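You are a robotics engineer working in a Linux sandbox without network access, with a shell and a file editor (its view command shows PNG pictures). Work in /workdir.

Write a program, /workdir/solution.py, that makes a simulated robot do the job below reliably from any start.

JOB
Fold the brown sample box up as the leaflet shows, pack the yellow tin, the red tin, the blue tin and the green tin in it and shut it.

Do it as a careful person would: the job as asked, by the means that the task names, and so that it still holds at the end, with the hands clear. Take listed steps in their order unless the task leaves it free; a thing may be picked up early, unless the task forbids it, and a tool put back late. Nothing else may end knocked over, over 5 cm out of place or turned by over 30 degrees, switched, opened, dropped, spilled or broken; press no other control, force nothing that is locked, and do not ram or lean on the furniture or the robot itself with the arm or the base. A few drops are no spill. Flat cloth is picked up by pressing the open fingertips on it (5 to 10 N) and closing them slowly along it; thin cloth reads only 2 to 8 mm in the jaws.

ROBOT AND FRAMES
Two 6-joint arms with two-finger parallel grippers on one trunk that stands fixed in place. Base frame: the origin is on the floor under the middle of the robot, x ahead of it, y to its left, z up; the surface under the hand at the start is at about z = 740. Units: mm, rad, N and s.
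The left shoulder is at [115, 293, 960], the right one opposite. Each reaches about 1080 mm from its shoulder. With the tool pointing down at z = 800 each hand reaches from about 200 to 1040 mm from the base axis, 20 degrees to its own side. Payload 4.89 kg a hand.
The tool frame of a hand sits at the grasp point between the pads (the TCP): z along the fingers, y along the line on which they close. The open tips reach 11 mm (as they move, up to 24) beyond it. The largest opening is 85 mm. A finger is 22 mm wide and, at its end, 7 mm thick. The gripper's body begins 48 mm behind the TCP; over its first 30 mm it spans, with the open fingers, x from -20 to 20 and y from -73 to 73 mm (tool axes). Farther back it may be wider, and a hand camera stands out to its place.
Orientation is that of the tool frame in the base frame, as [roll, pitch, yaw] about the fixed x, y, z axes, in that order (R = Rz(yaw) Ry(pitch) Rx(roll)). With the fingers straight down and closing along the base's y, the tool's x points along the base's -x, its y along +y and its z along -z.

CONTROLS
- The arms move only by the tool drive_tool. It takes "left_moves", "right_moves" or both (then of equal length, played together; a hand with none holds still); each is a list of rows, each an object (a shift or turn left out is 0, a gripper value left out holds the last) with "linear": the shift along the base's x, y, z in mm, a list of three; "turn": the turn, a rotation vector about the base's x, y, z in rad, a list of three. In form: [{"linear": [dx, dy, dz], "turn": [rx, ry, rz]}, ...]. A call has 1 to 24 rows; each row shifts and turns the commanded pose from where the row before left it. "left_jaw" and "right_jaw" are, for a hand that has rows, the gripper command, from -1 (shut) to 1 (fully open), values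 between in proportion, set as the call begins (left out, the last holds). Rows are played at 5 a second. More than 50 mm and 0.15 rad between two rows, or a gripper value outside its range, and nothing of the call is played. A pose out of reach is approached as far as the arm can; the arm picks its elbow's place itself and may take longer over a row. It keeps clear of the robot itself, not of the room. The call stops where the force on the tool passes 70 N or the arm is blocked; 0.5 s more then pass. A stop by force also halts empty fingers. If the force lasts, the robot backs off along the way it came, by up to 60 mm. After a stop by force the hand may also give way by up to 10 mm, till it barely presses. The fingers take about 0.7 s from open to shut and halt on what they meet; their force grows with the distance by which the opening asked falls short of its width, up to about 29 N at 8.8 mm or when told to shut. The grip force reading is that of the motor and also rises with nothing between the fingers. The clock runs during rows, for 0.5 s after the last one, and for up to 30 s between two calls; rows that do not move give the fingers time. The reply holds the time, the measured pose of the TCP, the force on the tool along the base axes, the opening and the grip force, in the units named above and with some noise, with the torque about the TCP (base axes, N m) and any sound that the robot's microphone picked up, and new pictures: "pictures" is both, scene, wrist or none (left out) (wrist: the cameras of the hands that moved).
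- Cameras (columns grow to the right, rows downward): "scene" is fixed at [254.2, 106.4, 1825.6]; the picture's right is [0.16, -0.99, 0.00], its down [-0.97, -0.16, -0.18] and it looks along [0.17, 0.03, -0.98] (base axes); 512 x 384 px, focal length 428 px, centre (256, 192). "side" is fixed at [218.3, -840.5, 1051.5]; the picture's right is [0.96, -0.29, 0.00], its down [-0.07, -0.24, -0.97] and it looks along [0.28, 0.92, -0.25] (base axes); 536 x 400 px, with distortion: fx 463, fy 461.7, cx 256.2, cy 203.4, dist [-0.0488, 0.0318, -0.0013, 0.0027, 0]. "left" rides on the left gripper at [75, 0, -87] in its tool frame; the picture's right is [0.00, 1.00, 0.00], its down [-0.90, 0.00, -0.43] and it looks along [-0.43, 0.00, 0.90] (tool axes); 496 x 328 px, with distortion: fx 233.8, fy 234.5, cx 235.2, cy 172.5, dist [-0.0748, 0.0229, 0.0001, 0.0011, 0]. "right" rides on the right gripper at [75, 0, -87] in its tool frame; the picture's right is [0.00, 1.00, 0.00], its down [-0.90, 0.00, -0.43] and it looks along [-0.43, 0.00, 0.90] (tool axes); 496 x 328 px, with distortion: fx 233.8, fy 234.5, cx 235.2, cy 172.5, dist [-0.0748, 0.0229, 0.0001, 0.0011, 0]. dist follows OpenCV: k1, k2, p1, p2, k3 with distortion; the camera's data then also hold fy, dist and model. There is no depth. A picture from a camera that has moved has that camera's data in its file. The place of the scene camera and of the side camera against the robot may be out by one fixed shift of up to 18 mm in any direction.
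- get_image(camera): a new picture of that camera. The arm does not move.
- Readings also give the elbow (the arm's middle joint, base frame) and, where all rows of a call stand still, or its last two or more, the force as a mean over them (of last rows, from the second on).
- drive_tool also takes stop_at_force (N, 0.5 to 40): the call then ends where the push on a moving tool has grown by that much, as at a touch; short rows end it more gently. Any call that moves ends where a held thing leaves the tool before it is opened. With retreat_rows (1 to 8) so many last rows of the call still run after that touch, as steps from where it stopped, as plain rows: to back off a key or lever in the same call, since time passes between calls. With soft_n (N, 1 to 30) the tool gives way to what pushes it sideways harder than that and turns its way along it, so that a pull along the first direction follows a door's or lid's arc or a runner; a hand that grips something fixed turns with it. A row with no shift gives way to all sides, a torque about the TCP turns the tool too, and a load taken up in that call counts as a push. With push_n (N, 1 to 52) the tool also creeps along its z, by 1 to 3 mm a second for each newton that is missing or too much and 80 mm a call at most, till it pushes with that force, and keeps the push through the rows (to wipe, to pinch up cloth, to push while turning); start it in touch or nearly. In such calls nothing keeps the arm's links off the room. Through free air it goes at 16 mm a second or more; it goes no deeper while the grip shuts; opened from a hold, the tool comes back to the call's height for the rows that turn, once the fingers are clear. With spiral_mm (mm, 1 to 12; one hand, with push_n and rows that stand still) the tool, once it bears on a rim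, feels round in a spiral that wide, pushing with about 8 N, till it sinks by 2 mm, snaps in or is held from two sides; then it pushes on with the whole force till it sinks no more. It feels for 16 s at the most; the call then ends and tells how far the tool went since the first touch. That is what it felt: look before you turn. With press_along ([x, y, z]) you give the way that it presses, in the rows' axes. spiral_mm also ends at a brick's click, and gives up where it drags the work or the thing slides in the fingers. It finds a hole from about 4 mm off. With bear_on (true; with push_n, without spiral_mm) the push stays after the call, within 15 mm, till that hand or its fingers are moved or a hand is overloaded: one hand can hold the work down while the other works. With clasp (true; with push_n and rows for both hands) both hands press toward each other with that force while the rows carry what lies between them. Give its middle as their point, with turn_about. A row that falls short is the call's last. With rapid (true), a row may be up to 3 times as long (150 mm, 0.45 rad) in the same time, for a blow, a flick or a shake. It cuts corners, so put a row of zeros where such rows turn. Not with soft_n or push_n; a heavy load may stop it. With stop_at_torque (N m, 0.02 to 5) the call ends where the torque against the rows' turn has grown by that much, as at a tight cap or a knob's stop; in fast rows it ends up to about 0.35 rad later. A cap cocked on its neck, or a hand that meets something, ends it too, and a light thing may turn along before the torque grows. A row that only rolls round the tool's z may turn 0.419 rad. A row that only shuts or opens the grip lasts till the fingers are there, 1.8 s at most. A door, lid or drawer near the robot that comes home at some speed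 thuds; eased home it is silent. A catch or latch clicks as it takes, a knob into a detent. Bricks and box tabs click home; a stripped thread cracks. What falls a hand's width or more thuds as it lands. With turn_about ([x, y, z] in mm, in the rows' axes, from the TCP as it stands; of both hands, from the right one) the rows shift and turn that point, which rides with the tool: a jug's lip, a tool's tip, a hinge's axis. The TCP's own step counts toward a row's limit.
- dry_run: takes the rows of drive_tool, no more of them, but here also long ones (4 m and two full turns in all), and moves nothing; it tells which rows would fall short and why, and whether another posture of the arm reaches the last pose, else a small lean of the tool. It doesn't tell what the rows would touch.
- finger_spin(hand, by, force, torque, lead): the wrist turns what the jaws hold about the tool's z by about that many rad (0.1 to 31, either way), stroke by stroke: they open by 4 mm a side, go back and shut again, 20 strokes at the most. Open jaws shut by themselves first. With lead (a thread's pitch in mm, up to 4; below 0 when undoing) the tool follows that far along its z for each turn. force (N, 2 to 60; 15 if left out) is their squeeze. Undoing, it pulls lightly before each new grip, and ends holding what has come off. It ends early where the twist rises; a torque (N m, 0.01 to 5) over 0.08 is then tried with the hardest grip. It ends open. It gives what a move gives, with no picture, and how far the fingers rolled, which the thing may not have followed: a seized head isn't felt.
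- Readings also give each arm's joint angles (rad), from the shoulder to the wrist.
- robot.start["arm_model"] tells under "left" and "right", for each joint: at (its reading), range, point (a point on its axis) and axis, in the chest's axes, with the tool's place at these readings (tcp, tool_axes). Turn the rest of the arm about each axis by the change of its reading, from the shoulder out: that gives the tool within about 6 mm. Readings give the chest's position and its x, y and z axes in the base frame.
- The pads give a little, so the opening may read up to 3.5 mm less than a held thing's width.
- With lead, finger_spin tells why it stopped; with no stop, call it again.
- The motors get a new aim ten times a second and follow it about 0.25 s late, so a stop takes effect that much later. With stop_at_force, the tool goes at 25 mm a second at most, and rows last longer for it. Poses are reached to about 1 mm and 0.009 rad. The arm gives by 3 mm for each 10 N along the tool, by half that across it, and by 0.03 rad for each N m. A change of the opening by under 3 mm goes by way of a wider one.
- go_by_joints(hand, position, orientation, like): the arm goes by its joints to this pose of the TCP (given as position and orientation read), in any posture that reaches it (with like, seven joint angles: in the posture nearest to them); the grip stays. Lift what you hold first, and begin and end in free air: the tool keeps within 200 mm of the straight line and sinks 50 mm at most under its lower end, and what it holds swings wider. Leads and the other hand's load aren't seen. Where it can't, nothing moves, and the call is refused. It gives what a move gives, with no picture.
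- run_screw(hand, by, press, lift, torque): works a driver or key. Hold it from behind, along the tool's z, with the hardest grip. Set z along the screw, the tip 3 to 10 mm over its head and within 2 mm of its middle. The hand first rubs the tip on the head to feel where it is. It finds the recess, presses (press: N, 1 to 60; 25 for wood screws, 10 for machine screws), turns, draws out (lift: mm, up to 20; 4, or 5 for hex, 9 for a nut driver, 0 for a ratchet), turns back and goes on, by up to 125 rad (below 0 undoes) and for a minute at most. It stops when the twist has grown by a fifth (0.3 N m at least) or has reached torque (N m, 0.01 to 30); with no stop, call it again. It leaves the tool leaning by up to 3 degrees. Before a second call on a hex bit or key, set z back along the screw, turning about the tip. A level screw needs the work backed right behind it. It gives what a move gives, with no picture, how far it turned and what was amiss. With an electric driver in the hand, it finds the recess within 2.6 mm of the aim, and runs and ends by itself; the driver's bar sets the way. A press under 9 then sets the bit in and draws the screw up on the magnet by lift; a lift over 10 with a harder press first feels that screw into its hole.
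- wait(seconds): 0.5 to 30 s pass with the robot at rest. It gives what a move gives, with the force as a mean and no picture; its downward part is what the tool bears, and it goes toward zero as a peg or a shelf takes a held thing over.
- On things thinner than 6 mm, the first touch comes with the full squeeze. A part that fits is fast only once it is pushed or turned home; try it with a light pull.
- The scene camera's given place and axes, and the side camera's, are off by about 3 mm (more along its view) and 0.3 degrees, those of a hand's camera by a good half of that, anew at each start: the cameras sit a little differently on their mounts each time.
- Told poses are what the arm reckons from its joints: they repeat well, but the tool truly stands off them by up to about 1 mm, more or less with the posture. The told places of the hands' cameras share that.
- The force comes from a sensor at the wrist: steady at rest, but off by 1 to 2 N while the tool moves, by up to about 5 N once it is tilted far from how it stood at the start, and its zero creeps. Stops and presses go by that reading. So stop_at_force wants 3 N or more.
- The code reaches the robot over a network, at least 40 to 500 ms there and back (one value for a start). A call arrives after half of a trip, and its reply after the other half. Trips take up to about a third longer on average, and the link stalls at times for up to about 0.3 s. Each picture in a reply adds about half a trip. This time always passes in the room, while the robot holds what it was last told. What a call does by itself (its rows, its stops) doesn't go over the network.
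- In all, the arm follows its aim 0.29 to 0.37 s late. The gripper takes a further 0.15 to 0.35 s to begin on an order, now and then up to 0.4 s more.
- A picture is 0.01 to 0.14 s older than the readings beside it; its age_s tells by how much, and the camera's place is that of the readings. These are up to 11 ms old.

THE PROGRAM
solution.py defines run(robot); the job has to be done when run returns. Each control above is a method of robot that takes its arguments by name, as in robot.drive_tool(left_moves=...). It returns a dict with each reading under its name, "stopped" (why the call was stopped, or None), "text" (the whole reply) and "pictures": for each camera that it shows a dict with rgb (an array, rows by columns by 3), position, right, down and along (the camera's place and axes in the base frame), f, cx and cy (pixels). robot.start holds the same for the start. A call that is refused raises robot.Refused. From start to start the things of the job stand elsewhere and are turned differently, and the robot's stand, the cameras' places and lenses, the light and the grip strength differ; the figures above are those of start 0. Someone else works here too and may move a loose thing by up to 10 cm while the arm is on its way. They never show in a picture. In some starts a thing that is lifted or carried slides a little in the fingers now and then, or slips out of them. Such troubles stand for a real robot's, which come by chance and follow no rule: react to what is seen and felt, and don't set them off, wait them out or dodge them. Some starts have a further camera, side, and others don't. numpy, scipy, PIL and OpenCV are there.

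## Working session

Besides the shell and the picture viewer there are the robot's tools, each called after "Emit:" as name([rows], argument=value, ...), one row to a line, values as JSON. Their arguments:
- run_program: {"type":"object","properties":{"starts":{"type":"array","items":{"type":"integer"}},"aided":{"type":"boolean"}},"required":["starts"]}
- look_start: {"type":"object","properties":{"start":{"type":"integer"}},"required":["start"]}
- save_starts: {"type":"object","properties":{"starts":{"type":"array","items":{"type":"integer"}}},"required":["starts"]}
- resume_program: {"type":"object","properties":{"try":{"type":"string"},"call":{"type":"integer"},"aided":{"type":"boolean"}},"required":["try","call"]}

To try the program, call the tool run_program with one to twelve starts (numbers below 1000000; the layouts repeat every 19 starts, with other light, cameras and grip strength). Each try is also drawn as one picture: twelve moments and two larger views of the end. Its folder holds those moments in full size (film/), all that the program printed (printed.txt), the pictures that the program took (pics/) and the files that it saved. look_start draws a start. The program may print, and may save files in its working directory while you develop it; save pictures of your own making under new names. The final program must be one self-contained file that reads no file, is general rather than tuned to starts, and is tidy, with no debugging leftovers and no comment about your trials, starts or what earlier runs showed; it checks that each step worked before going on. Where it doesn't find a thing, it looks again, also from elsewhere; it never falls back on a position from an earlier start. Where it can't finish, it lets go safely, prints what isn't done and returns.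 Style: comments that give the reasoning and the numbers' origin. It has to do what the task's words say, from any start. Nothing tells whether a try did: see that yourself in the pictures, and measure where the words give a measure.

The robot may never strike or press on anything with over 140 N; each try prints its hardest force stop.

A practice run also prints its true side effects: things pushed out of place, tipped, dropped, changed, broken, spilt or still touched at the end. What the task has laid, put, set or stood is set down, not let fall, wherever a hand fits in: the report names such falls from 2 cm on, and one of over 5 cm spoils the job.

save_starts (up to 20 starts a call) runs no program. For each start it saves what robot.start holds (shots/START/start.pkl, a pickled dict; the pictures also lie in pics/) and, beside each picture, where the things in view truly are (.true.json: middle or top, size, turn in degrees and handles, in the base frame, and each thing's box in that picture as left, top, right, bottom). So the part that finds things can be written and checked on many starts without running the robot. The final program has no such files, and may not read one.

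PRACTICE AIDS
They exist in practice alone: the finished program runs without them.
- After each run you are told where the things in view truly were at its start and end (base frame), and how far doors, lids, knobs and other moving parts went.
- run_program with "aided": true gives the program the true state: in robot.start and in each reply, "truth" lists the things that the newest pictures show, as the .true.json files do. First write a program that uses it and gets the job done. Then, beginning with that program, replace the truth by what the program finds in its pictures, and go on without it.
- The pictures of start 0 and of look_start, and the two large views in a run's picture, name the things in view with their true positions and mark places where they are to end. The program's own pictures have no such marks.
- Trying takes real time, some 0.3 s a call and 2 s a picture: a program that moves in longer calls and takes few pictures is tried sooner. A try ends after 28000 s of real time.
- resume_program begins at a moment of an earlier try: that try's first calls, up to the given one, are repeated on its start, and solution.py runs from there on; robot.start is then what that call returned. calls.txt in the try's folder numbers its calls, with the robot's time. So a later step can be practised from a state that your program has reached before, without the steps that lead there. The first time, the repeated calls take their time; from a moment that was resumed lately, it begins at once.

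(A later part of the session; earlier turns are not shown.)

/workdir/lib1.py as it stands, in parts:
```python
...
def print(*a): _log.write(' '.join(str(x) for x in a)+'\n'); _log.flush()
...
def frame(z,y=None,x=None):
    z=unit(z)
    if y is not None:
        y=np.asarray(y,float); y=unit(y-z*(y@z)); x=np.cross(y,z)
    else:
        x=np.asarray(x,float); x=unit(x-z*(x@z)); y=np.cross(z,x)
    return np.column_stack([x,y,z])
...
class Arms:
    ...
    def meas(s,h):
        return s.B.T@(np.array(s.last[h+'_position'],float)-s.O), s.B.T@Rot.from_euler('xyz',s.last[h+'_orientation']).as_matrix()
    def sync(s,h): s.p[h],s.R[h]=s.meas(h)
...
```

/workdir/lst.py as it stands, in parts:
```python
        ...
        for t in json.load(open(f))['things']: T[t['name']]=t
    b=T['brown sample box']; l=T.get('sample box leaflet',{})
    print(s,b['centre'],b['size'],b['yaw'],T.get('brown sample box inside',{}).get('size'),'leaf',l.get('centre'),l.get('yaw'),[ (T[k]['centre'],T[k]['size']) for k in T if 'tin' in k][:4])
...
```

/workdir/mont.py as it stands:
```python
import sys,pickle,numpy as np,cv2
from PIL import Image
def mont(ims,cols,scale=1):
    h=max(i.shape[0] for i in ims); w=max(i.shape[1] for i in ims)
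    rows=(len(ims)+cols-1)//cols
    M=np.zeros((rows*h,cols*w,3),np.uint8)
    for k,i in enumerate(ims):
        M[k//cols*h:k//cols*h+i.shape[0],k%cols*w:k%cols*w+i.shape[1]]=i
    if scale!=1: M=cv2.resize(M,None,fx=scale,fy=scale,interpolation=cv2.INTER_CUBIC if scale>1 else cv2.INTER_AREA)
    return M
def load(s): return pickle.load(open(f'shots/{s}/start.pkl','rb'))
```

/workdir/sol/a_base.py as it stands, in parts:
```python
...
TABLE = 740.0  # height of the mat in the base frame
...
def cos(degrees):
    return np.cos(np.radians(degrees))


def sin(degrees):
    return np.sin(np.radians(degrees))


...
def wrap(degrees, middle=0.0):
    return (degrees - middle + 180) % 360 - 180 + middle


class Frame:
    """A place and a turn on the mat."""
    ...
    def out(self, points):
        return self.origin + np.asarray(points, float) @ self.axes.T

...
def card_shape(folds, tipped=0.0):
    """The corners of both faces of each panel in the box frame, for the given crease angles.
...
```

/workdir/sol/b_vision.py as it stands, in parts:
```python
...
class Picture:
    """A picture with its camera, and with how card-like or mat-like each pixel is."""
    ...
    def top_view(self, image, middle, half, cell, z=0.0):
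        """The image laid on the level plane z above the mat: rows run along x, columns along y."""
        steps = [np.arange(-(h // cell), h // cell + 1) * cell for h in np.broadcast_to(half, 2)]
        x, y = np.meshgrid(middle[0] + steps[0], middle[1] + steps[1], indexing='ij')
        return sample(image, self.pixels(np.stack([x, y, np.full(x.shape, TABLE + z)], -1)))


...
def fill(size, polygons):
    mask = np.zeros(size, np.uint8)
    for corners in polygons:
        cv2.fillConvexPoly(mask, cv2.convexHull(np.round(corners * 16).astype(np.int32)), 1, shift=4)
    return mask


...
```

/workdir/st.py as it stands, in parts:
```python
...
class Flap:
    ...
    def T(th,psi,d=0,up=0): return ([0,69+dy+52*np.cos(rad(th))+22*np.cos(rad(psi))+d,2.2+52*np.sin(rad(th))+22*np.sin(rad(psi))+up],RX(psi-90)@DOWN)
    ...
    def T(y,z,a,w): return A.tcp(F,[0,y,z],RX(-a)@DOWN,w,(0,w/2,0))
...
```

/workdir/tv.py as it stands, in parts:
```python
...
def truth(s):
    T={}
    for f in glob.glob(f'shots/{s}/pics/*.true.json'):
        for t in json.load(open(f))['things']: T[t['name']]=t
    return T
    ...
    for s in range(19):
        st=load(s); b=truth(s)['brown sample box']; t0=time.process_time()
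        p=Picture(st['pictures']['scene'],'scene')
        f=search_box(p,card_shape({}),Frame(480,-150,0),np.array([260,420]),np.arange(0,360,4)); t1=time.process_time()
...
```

View /workdir/v/a.png

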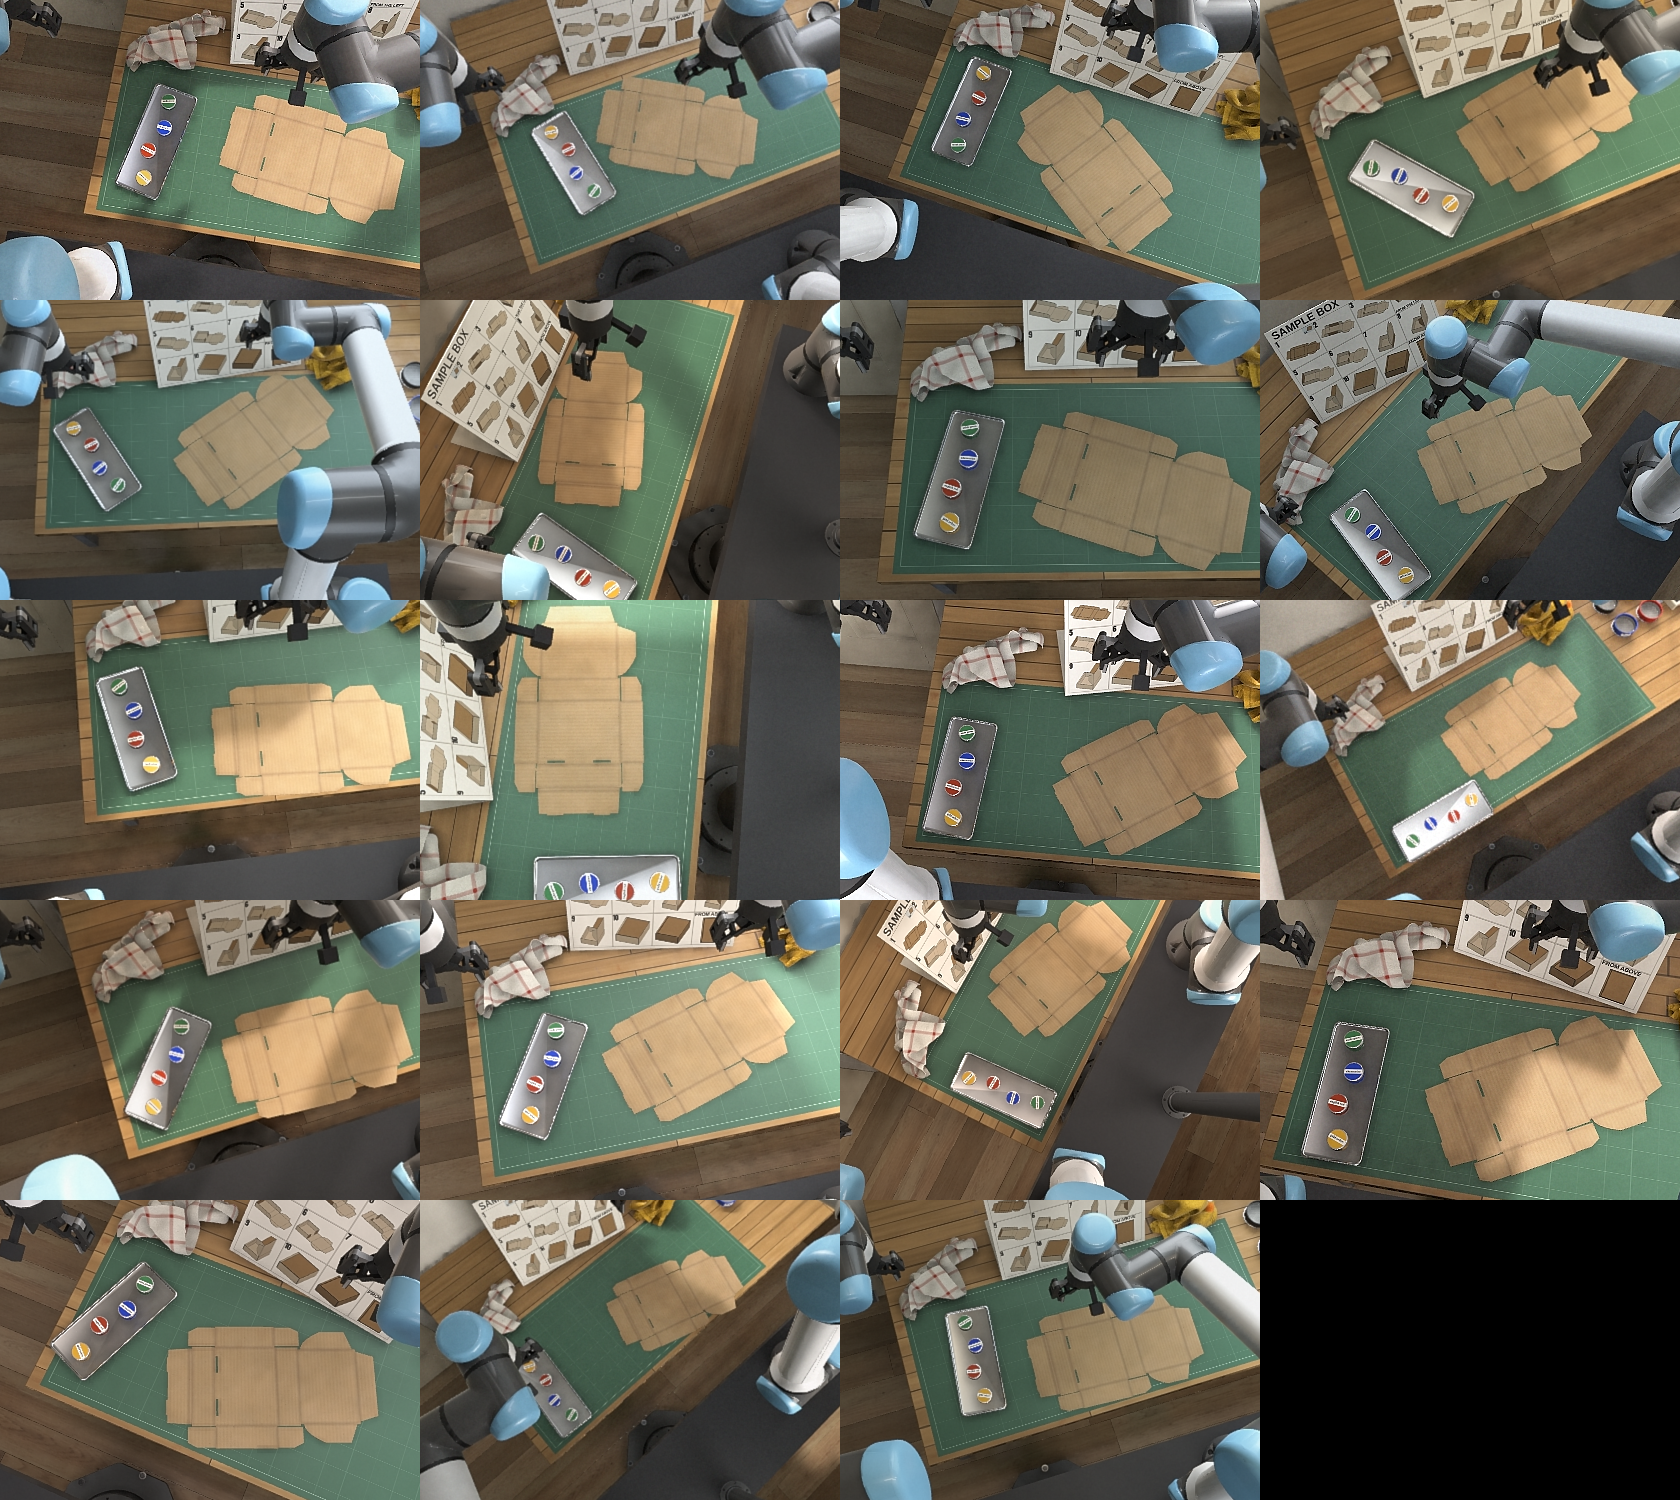

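```bash
cd /workdir; cat > tv2.py <<'E'
from tv import *
ims=[]
for s in range(19):
    st=load(s); T=truth(s); b=T['brown sample box']; l=T.get('sample box leaflet',{})
    print(s,b['centre'][:2],wrap(b['yaw']+180),'leaf',l.get('centre'),l.get('yaw'),[T[k]['centre'][:2] for k in T if k.endswith(' tin')], 'hands',[np.round(st[h+'_position']).astype(int).tolist() for h in('left','right')], 'side' in st['pictures'])
    p=Picture(st['pictures']['scene'],'scene')
    v=np.dstack([p.top_view(p.rgb[...,k],(480,-100),np.array([360,630]),3) for k in range(3)]).astype(np.uint8)[::-1,::-1].copy()
    P=lambda x,y:(int(210-(y+100)/3),int(120-(x-480)/3))
    for y0,c in((420,(255,0,0)),(-420,(0,0,255))):
        for r in(330,880): cv2.circle(v,P(60,y0),r//3,c,1)
    cv2.putText(v,str(s),(5,20),0,.7,(255,255,0),2)
    ims.append(v)
Image.fromarray(mont(ims,4)).save('v/a.png')
E
python tv2.py
```

```text
0 [468.0, -100.0] -7.0 leaf [805.0, -105.0, 873.0] -83.0 [[343.0, 262.0], [413.0, 264.0], [478.0, 234.0], [548.0, 235.0]] hands [[573, 497, 1047], [560, -18, 1049]] True
1 [547.0, -184.0] -31.0 leaf None None [[632.0, 115.0], [567.0, 85.0], [496.0, 87.0], [432.0, 58.0]] hands [[705, 222, 981], [560, -256, 1044]] True
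2 [352.0, -148.0] 146.0 leaf [690.0, -124.0, 873.0] -89.0 [[527.0, 253.0], [457.0, 240.0], [389.0, 260.0], [319.0, 248.0]] hands [[534, 379, 1056], [598, -82, 1032]] True
3 [570.0, -190.0] 9.0 leaf None None [[455.0, 72.0], [498.0, 128.0], [562.0, 159.0], [605.0, 215.0]] hands [[635, 371, 983], [568, -223, 989]] True
4 [498.0, -213.0] 33.0 leaf [812.0, -185.0, 873.0] -82.0 [[568.0, 248.0], [518.0, 198.0], [452.0, 174.0], [402.0, 124.0]] hands [[573, 198, 1074], [679, -274, 996]] True
5 [555.0, -56.0] 15.0 leaf [824.0, -142.0, 873.0] -88.0 [[383.0, 279.0], [453.0, 277.0], [516.0, 243.0], [587.0, 241.0]] hands [[590, 355, 1043], [552, -101, 1072]] True
6 [482.0, -109.0] -19.0 leaf [849.0, -145.0, 873.0] -89.0 [[391.0, 212.0], [461.0, 212.0], [525.0, 181.0], [596.0, 181.0]] hands [[582, 363, 1029], [586, -111, 1034]] True
7 [417.0, -208.0] -28.0 leaf None None [[373.0, 172.0], [444.0, 174.0], [508.0, 144.0], [579.0, 145.0]] hands [[615, 278, 996], [529, -185, 992]] True
8 [425.0, -185.0] -4.0 leaf [793.0, -244.0, 873.0] -88.0 [[393.0, 136.0], [458.0, 166.0], [528.0, 165.0], [593.0, 195.0]] hands [[565, 350, 1050], [547, -122, 1074]] True
9 [501.0, -57.0] 7.0 leaf [807.0, -71.0, 873.0] -74.0 [[304.0, 227.0], [371.0, 252.0], [441.0, 245.0], [508.0, 270.0]] hands [[523, 374, 1000], [608, -94, 1034]] True
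10 [425.0, -120.0] 32.0 leaf [775.0, -135.0, 873.0] -79.0 [[304.0, 288.0], [374.0, 297.0], [442.0, 275.0], [512.0, 284.0]] hands [[626, 479, 1018], [558, -53, 1060]] True
11 [557.0, -168.0] 4.0 leaf [903.0, -196.0, 873.0] -89.0 [[402.0, 32.0], [386.0, 101.0], [403.0, 170.0], [388.0, 239.0]] hands [[721, 266, 979], [676, -283, 1076]] True
12 [352.0, -167.0] -4.0 leaf [710.0, -230.0, 873.0] -90.0 [[333.0, 205.0], [396.0, 172.0], [438.0, 116.0], [502.0, 84.0]] hands [[682, 361, 1015], [537, -161, 1059]] True
13 [496.0, -197.0] 16.0 leaf None None [[410.0, 172.0], [478.0, 152.0], [531.0, 105.0], [599.0, 85.0]] hands [[632, 236, 1005], [613, -315, 998]] True
14 [391.0, -167.0] -21.0 leaf [703.0, -215.0, 873.0] -92.0 [[462.0, 201.0], [394.0, 182.0], [324.0, 194.0], [256.0, 175.0]] hands [[591, 448, 1051], [551, -101, 1007]] True
15 [391.0, -80.0] 29.0 leaf [761.0, -119.0, 873.0] -102.0 [[250.0, 252.0], [319.0, 269.0], [388.0, 254.0], [457.0, 271.0]] hands [[488, 363, 1006], [586, -103, 993]] True
16 [518.0, -197.0] 23.0 leaf [862.0, -267.0, 873.0] -100.0 [[445.0, 164.0], [515.0, 152.0], [572.0, 111.0], [642.0, 99.0]] hands [[572, 194, 1047], [686, -322, 1041]] True
17 [489.0, -264.0] -16.0 leaf [915.0, -174.0, 873.0] -99.0 [[610.0, 207.0], [540.0, 195.0], [472.0, 216.0], [402.0, 204.0]] hands [[520, 210, 1064], [702, -312, 1028]] True
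18 [437.0, -200.0] -3.0 leaf [808.0, -231.0, 873.0] -90.0 [[410.0, 114.0], [480.0, 124.0], [548.0, 101.0], [618.0, 111.0]] hands [[687, 268, 1002], [534, -169, 983]] True
```

View /workdir/v/a.png

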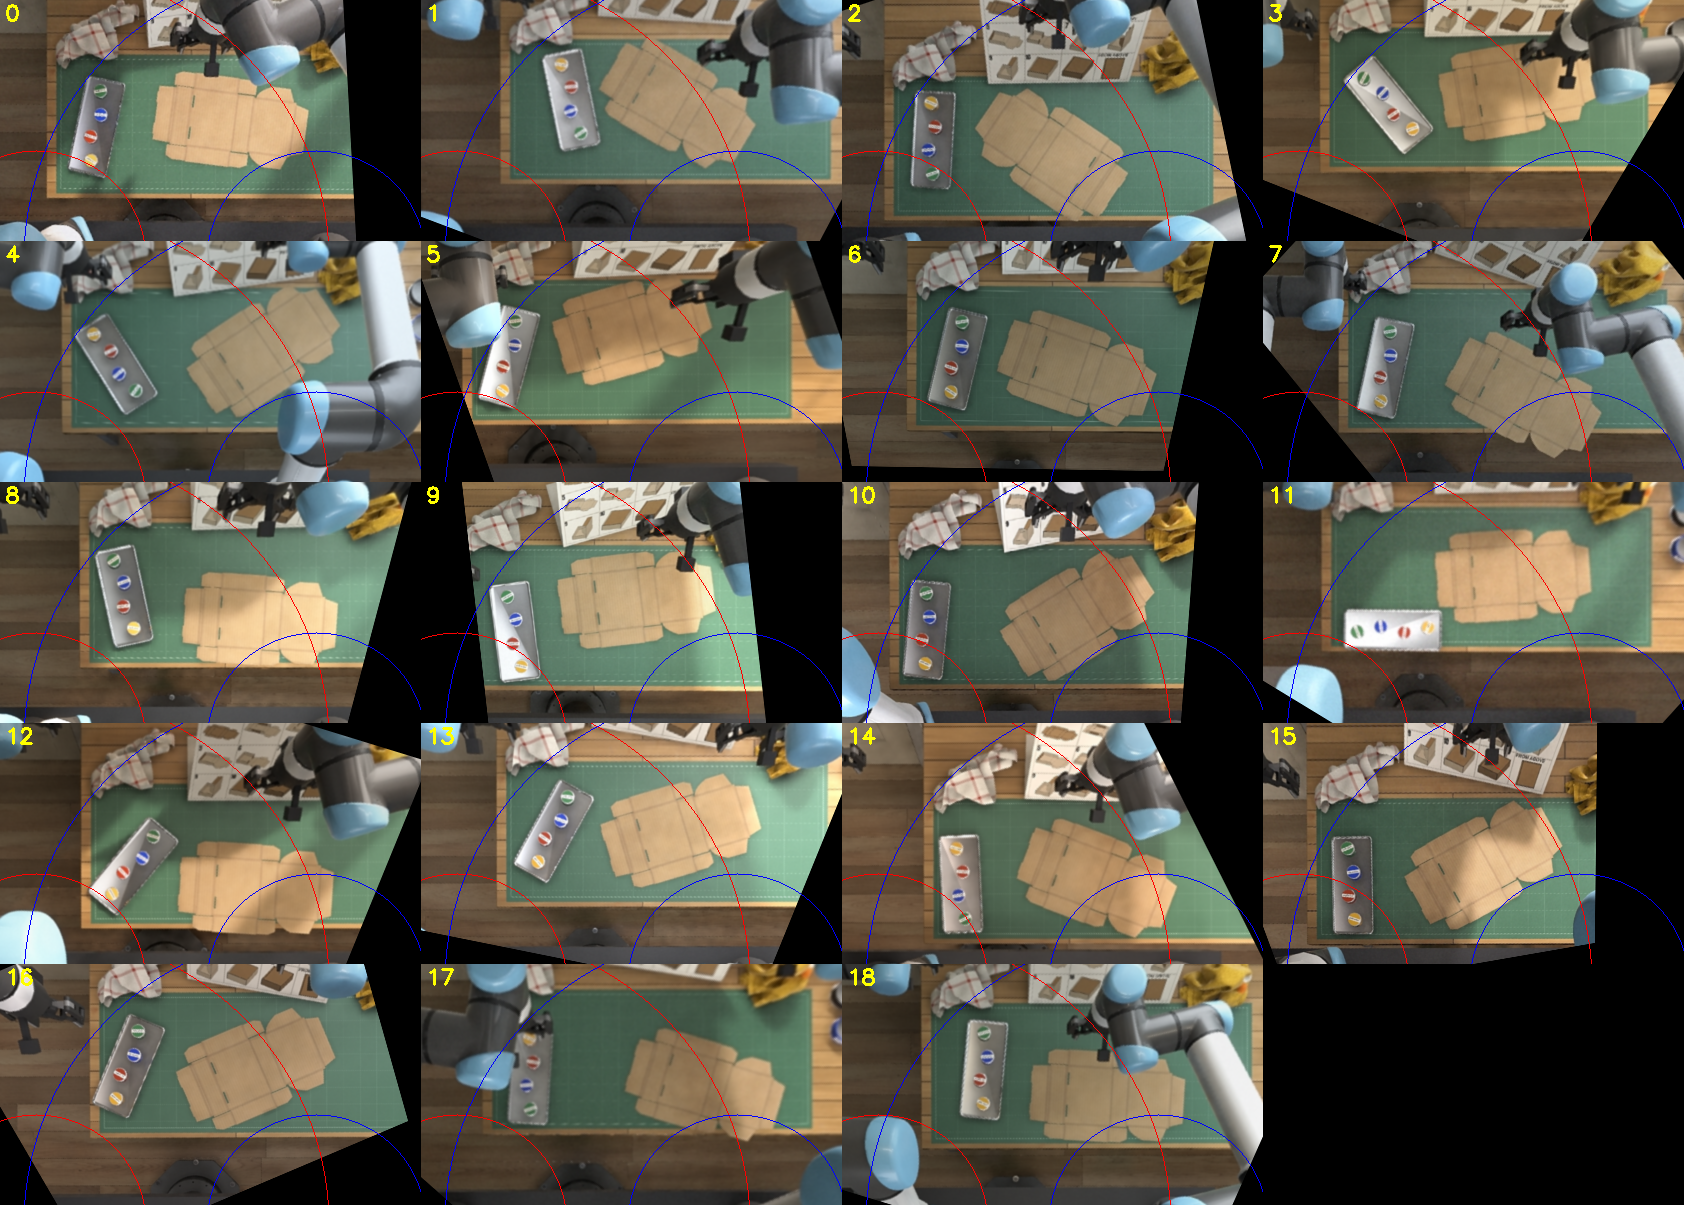

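```bash
cd /workdir; cat > tv3.py <<'E'
from tv import *
ims=[]
for s in range(19):
    st=load(s); T=truth(s); c=np.mean([T[k]['centre'] for k in T if k.endswith(' tin')],0)
    p=Picture(st['pictures']['left'],'left')
    v=np.dstack([p.top_view(np.array(p.data['rgb'])[...,k],c,np.array([140,140]),1,24) for k in range(3)]).astype(np.uint8)[::-1,::-1].copy()
    cv2.putText(v,str(s),(5,20),0,.7,(255,255,0),2)
    ims.append(v)
Image.fromarray(mont(ims,5)).save('v/a.png')
st=load(0); print([k for k in st]); print(str(st['arm_model']['left'])[:500]); print(st['pictures']['left'].keys())
E
python tv3.py; grep -h -A1 'held thing left' runs/*/log.txt | grep -v 'held\|^--' | cut -c1-110 | tail -12
```

```text
['stopped', 'text', 'time', 'left_position', 'left_orientation', 'left_ft_force', 'left_moment', 'left_width', 'left_grasp_force', 'left_joint angles', 'left_elbow', 'right_position', 'right_orientation', 'right_ft_force', 'right_moment', 'right_width', 'right_grasp_force', 'right_joint angles', 'right_elbow', 'chest position', 'chest axes', 'pictures', 'arm_model']
{'at': [-0.41103, 0.04643, 0.0, 1.77203, 1.82195, 1.57027, -0.41242], 'range': [[-2.96706, 2.96706], [-1.65806, 1.95477], [0.0, 0.0], [0.03491, 2.86234], [-1.15192, 4.76475], [-2.96706, 2.96706], [-3.05433, 3.05433]], 'point': [[60.0, 420.0, 0.0], [115.1, 293.5, 0.0], [115.1, 293.5, 0.0], [80.9, 421.5, 424.5], [429.3, 573.3, 328.4], [480.0, 456.9, 328.4], [572.1, 497.0, 228.8]], 'axis': [[0.0, 0.0, -1.0], [-0.3996, 0.9167, 0.0], [0.0, 0.0, 0.0], [-0.3996, 0.9167, 0.0], [0.3996, -0.9167, 0.0], [0
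dict_keys(['position', 'right', 'down', 'along', 'f', 'cx', 'cy', 'fy', 'dist', 'model', 'age_s', 'rgb'])
    T: Ls 142 Lfe -34 Lbe -34
    T: box [2.6 0.9 1. ] dyaw 0 tilt 0; Rfe -1 Lfe -1 Rbe -1 Rs 76 Ls 75
#30 t137 up | l tip [-1.  60.  76.4] F [ 0.7 -0.2 -0.6] w0.0 o[-6 -2 31]  
#37 t164 w | l tip [ 2.4 54.3 30.8] F [-0.7 -9.1 21.5] w39.7 o[-2 -1 29]  
    T: Rbe -36 Rs 86 Ls 85 Lfe -32 Rfe -36
#14 t177 roll 2 | l tip [ 0.6 56.4 48.2] F [-2.5  4.  17.4] w34.6 o[-3 -2 32]  
    T: Rbe -6 Lfe -1 Rfe -6 Rs 84 Ls 84
#87 t203 roll 2 | l tip [ 1.1 55.7 42.2] F [2.4 1.1 4.5] w32.6 o[-1 -1 28]  
#9 t259 ear pinched | r tip [  86.4 -113.1   16.3] F [ 1.1 -0.8  0.3] w2.9 o[1 0 0]  
    T: box [  1. -15.  42.] dyaw 0 tilt 36; WT 86 FW 89 IW 94 Rs 89 Ls 90 Rbe 87 Lbe 87 BW 36 Fl 62 Rw 97
#90 t555 lid 25 | r tip [  1.  -38.7  57.2] F [-1.2 -0.2  1.7] w85.1 o[ 0  0 -1]  
#4 t555 lid 25 | r tip [ -0.  -37.   55.3] F [-1.2 -0.6  1.8] w85.1 o[ 2 -1 -1]  
```

View /workdir/v/a.png

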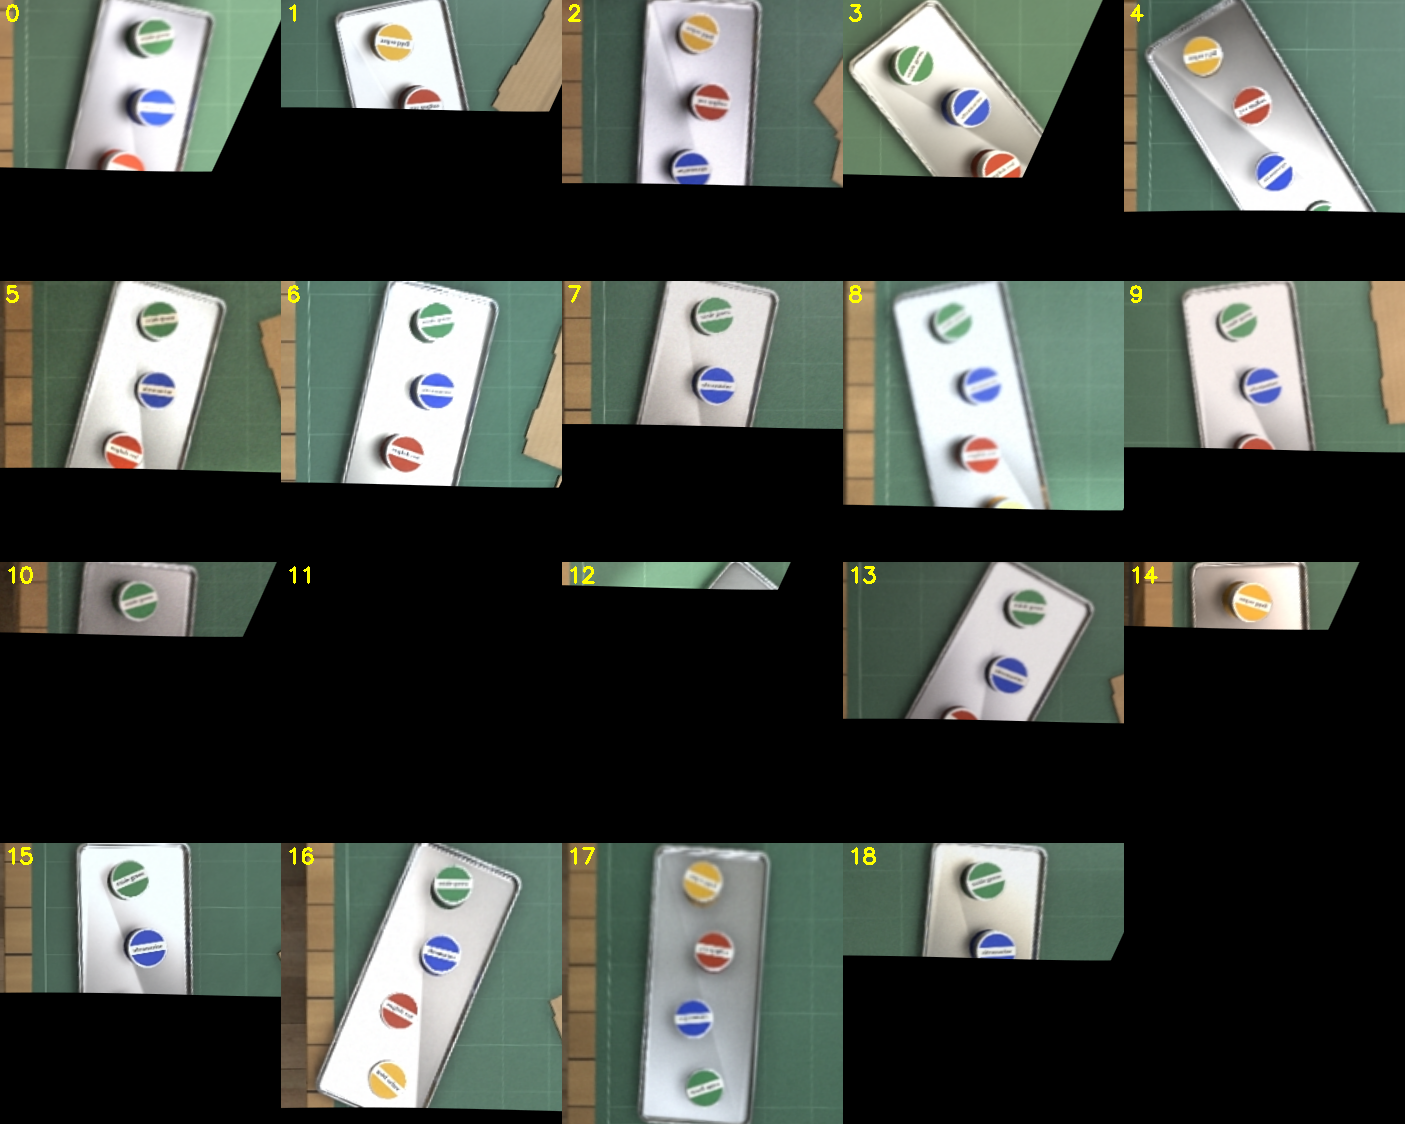

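```bash
cd /workdir; cat > sol/c_things.py <<'E'


TIN_HUES = {'yellow': (42, 14), 'red': (4, 16), 'blue': (228, 25), 'green': (135, 45)}  # hue and its spread
TIN_TOP = 23.0  # a tin is 20 high and stands on the tray (4), in the box (2.6) or on the mat


def find_tin(picture, colour, middle, half):
    """The best match for a tin's lid near middle, as (score, place in the base frame); 1 is a perfect score.

    The lid is a coloured disc of radius 18 with a white stripe 11 wide across it.
    """
    hue, saturation, value = np.moveaxis(cv2.cvtColor(picture.rgb / 255, cv2.COLOR_RGB2HSV), 2, 0)
    wanted, spread = TIN_HUES[colour]
    strength = saturation * np.clip(1.5 - np.abs(wrap(hue - wanted)) / spread, 0, 1) * (value > 0.15)
    cell = 1.5
    view = picture.top_view(strength, middle, half, cell, TIN_TOP)
    x, y = np.mgrid[-15:16, -15:16] * cell
    lids = [cv2.GaussianBlur(((np.hypot(x, y) < 18) & (np.abs(x * cos(a) + y * sin(a)) > 5.5)).astype(np.float32), (0, 0), 1.2)
            for a in range(0, 180, 15)]
    scores = np.max([cv2.matchTemplate(view, lid, cv2.TM_CCOEFF_NORMED) for lid in lids], 0)
    scores *= np.clip(cv2.blur(view, (21, 21))[15:-15, 15:-15] / 0.12, 0, 1)  # a faint tint is no tin
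    index = np.array(np.unravel_index(scores.argmax(), scores.shape))
    return scores.max(), np.array([*(middle[:2] + (index - np.array(scores.shape) // 2) * cell), TABLE])


class Mat:
    """How far each place on the mat is from its edge and from other things than the box."""

    MIDDLE, HALF, CELL = np.array([500.0, -150.0]), np.array([400, 650]), 5

    def __init__(self, pictures, frame, shape):
        green = np.any([p.top_view(p.mat, self.MIDDLE, self.HALF, self.CELL) > 0.5 for p in pictures], 0).astype(np.uint8)
        green = cv2.morphologyEx(green, cv2.MORPH_OPEN, np.ones((2, 2)))
        box = cv2.dilate(fill(green.shape, [self.cells(frame.out(c))[:, ::-1] for c in shape]), np.ones((5, 5)))
        # Closing bridges the lines printed on the mat; the hull cuts off where the box overhangs its edge.
        joined = cv2.morphologyEx(green | box, cv2.MORPH_CLOSE, np.ones((4, 4)))
        parts = cv2.connectedComponents(cv2.morphologyEx(joined, cv2.MORPH_OPEN, np.ones((5, 5))))[1]
        free = (parts == parts[tuple(self.cells(frame.origin).astype(int))]).astype(np.uint8)
        free &= fill(free.shape, [np.argwhere(free & green)[:, ::-1]])
        self.distance = self.CELL * (cv2.distanceTransform(free, cv2.DIST_L2, 5) - cv2.distanceTransform(1 - free, cv2.DIST_L2, 5))
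        self.middle_x = self.MIDDLE[0] - self.HALF[0] + self.CELL * np.percentile(np.argwhere(free)[:, 0], [2, 98]).mean()

    def cells(self, points):
        return (points[..., :2] - self.MIDDLE + self.HALF) / self.CELL

    def room(self, points):
        """The distance at base-frame points; below 0 off the free mat."""
        cells = np.clip(np.round(self.cells(points)).astype(int), 0, np.array(self.distance.shape) - 1)
        return self.distance[cells[..., 0], cells[..., 1]]
E
cat > tv4.py <<'E'
from tv import *
exec(open('sol/c_things.py').read())
ims=[]
for s in range(19):
    st=load(s); T=truth(s); b=T['brown sample box']
    P=[Picture(d,n) for n,d in st['pictures'].items() if n!='side']
    o=str(s); t0=time.process_time()
    for c in TIN_HUES:
        t=np.array(T[c+' tin']['centre']); o+=' |'
        for p in P:
            if p.name=='right': continue
            sc,q=find_tin(p,c,np.array([480,-50.]),np.array([300,500])); e=np.linalg.norm((q-t)[:2]); o+=' %.2f/%3.0f'%(sc,e)
    print(o,'%.1fs'%(time.process_time()-t0))
    m=Mat(P,Frame(*b['centre'][:2],b['yaw']+180),card_shape({}))
    v=np.clip(m.distance*1.2+60*(m.distance>0),0,255).astype(np.uint8)[::-1,::-1]; v=np.dstack([v]*3).copy(); cv2.putText(v,'%d %.0f'%(s,m.middle_x),(5,20),0,.6,(255,255,0),1); ims.append(v)
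Image.fromarray(mont(ims,5)).save('v/a.png')
E
python tv4.py
```

```text
0 | 0.93/ 15 0.54/373 | 0.97/ 17 0.53/  4 | 0.97/ 15 0.98/  2 | 0.96/ 16 0.96/  3 0.9s
1 | 0.92/ 11 0.95/  2 | 0.94/ 10 0.57/  4 | 0.95/ 11 0.12/100 | 0.95/ 11 0.56/302 0.8s
2 | 0.90/  8 0.97/  4 | 0.95/  9 0.96/  4 | 0.95/  8 0.92/  4 | 0.96/  7 0.59/335 0.8s
3 | 0.96/ 13 0.58/270 | 0.97/ 13 0.71/  6 | 0.97/ 14 0.96/  4 | 0.97/ 13 0.97/  4 0.8s
4 | 0.92/ 15 0.98/  2 | 0.94/ 14 0.98/  1 | 0.94/ 14 0.97/  3 | 0.94/ 15 0.46/212 0.8s
5 | 0.96/ 12 0.59/404 | 0.97/ 13 0.95/  2 | 0.94/ 12 0.96/  0 | 0.93/ 13 0.95/  0 0.8s
6 | 0.95/ 12 0.57/138 | 0.96/ 12 0.96/  1 | 0.92/ 14 0.95/  2 | 0.92/ 14 0.95/  2 0.8s
7 | 0.97/ 16 0.56/435 | 0.98/ 16 0.53/314 | 0.97/ 16 0.98/  4 | 0.96/ 16 0.97/  3 0.8s
8 | 0.94/  8 0.57/160 | 0.96/  7 0.96/  1 | 0.94/  8 0.95/  2 | 0.95/  8 0.97/  1 0.8s
9 | 0.98/ 15 0.53/370 | 0.99/ 14 0.55/  3 | 0.99/ 14 0.98/  4 | 0.99/ 13 0.98/  4 0.7s
10 | 0.94/ 14 0.53/464 | 0.96/ 15 0.56/325 | 0.95/ 15 0.00/157 | 0.96/ 15 0.97/  3 0.7s
11 | 0.92/  7 0.52/263 | 0.93/  8 0.42/378 | 0.95/  7 0.00/725 | 0.95/  9 0.44/219 0.8s
12 | 0.94/ 12 0.52/395 | 0.97/ 12 0.43/312 | 0.98/ 11 0.00/115 | 0.95/ 12 0.45/150 0.6s
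13 | 0.96/ 12 0.53/144 | 0.97/ 13 0.56/283 | 0.95/ 12 0.97/  4 | 0.95/ 13 0.96/  3 0.7s
14 | 0.95/ 12 0.94/  4 | 0.97/ 13 0.61/352 | 0.96/ 12 0.00/202 | 0.95/ 14 0.51/199 0.8s
15 | 0.95/  1 0.56/174 | 0.94/  1 0.49/356 | 0.91/  1 0.96/  1 | 0.93/  0 0.96/  0 0.8s
16 | 0.96/ 17 0.97/  1 | 0.97/ 17 0.98/  1 | 0.97/ 16 0.97/  1 | 0.98/ 16 0.97/  2 0.9s
17 | 0.88/  2 0.94/  1 | 0.93/  2 0.97/  2 | 0.94/  3 0.98/  1 | 0.95/  2 0.98/  2 0.8s
18 | 0.96/ 10 0.55/380 | 0.97/ 11 0.33/284 | 0.97/ 10 0.64/  3 | 0.97/ 11 0.98/  2 0.8s
```

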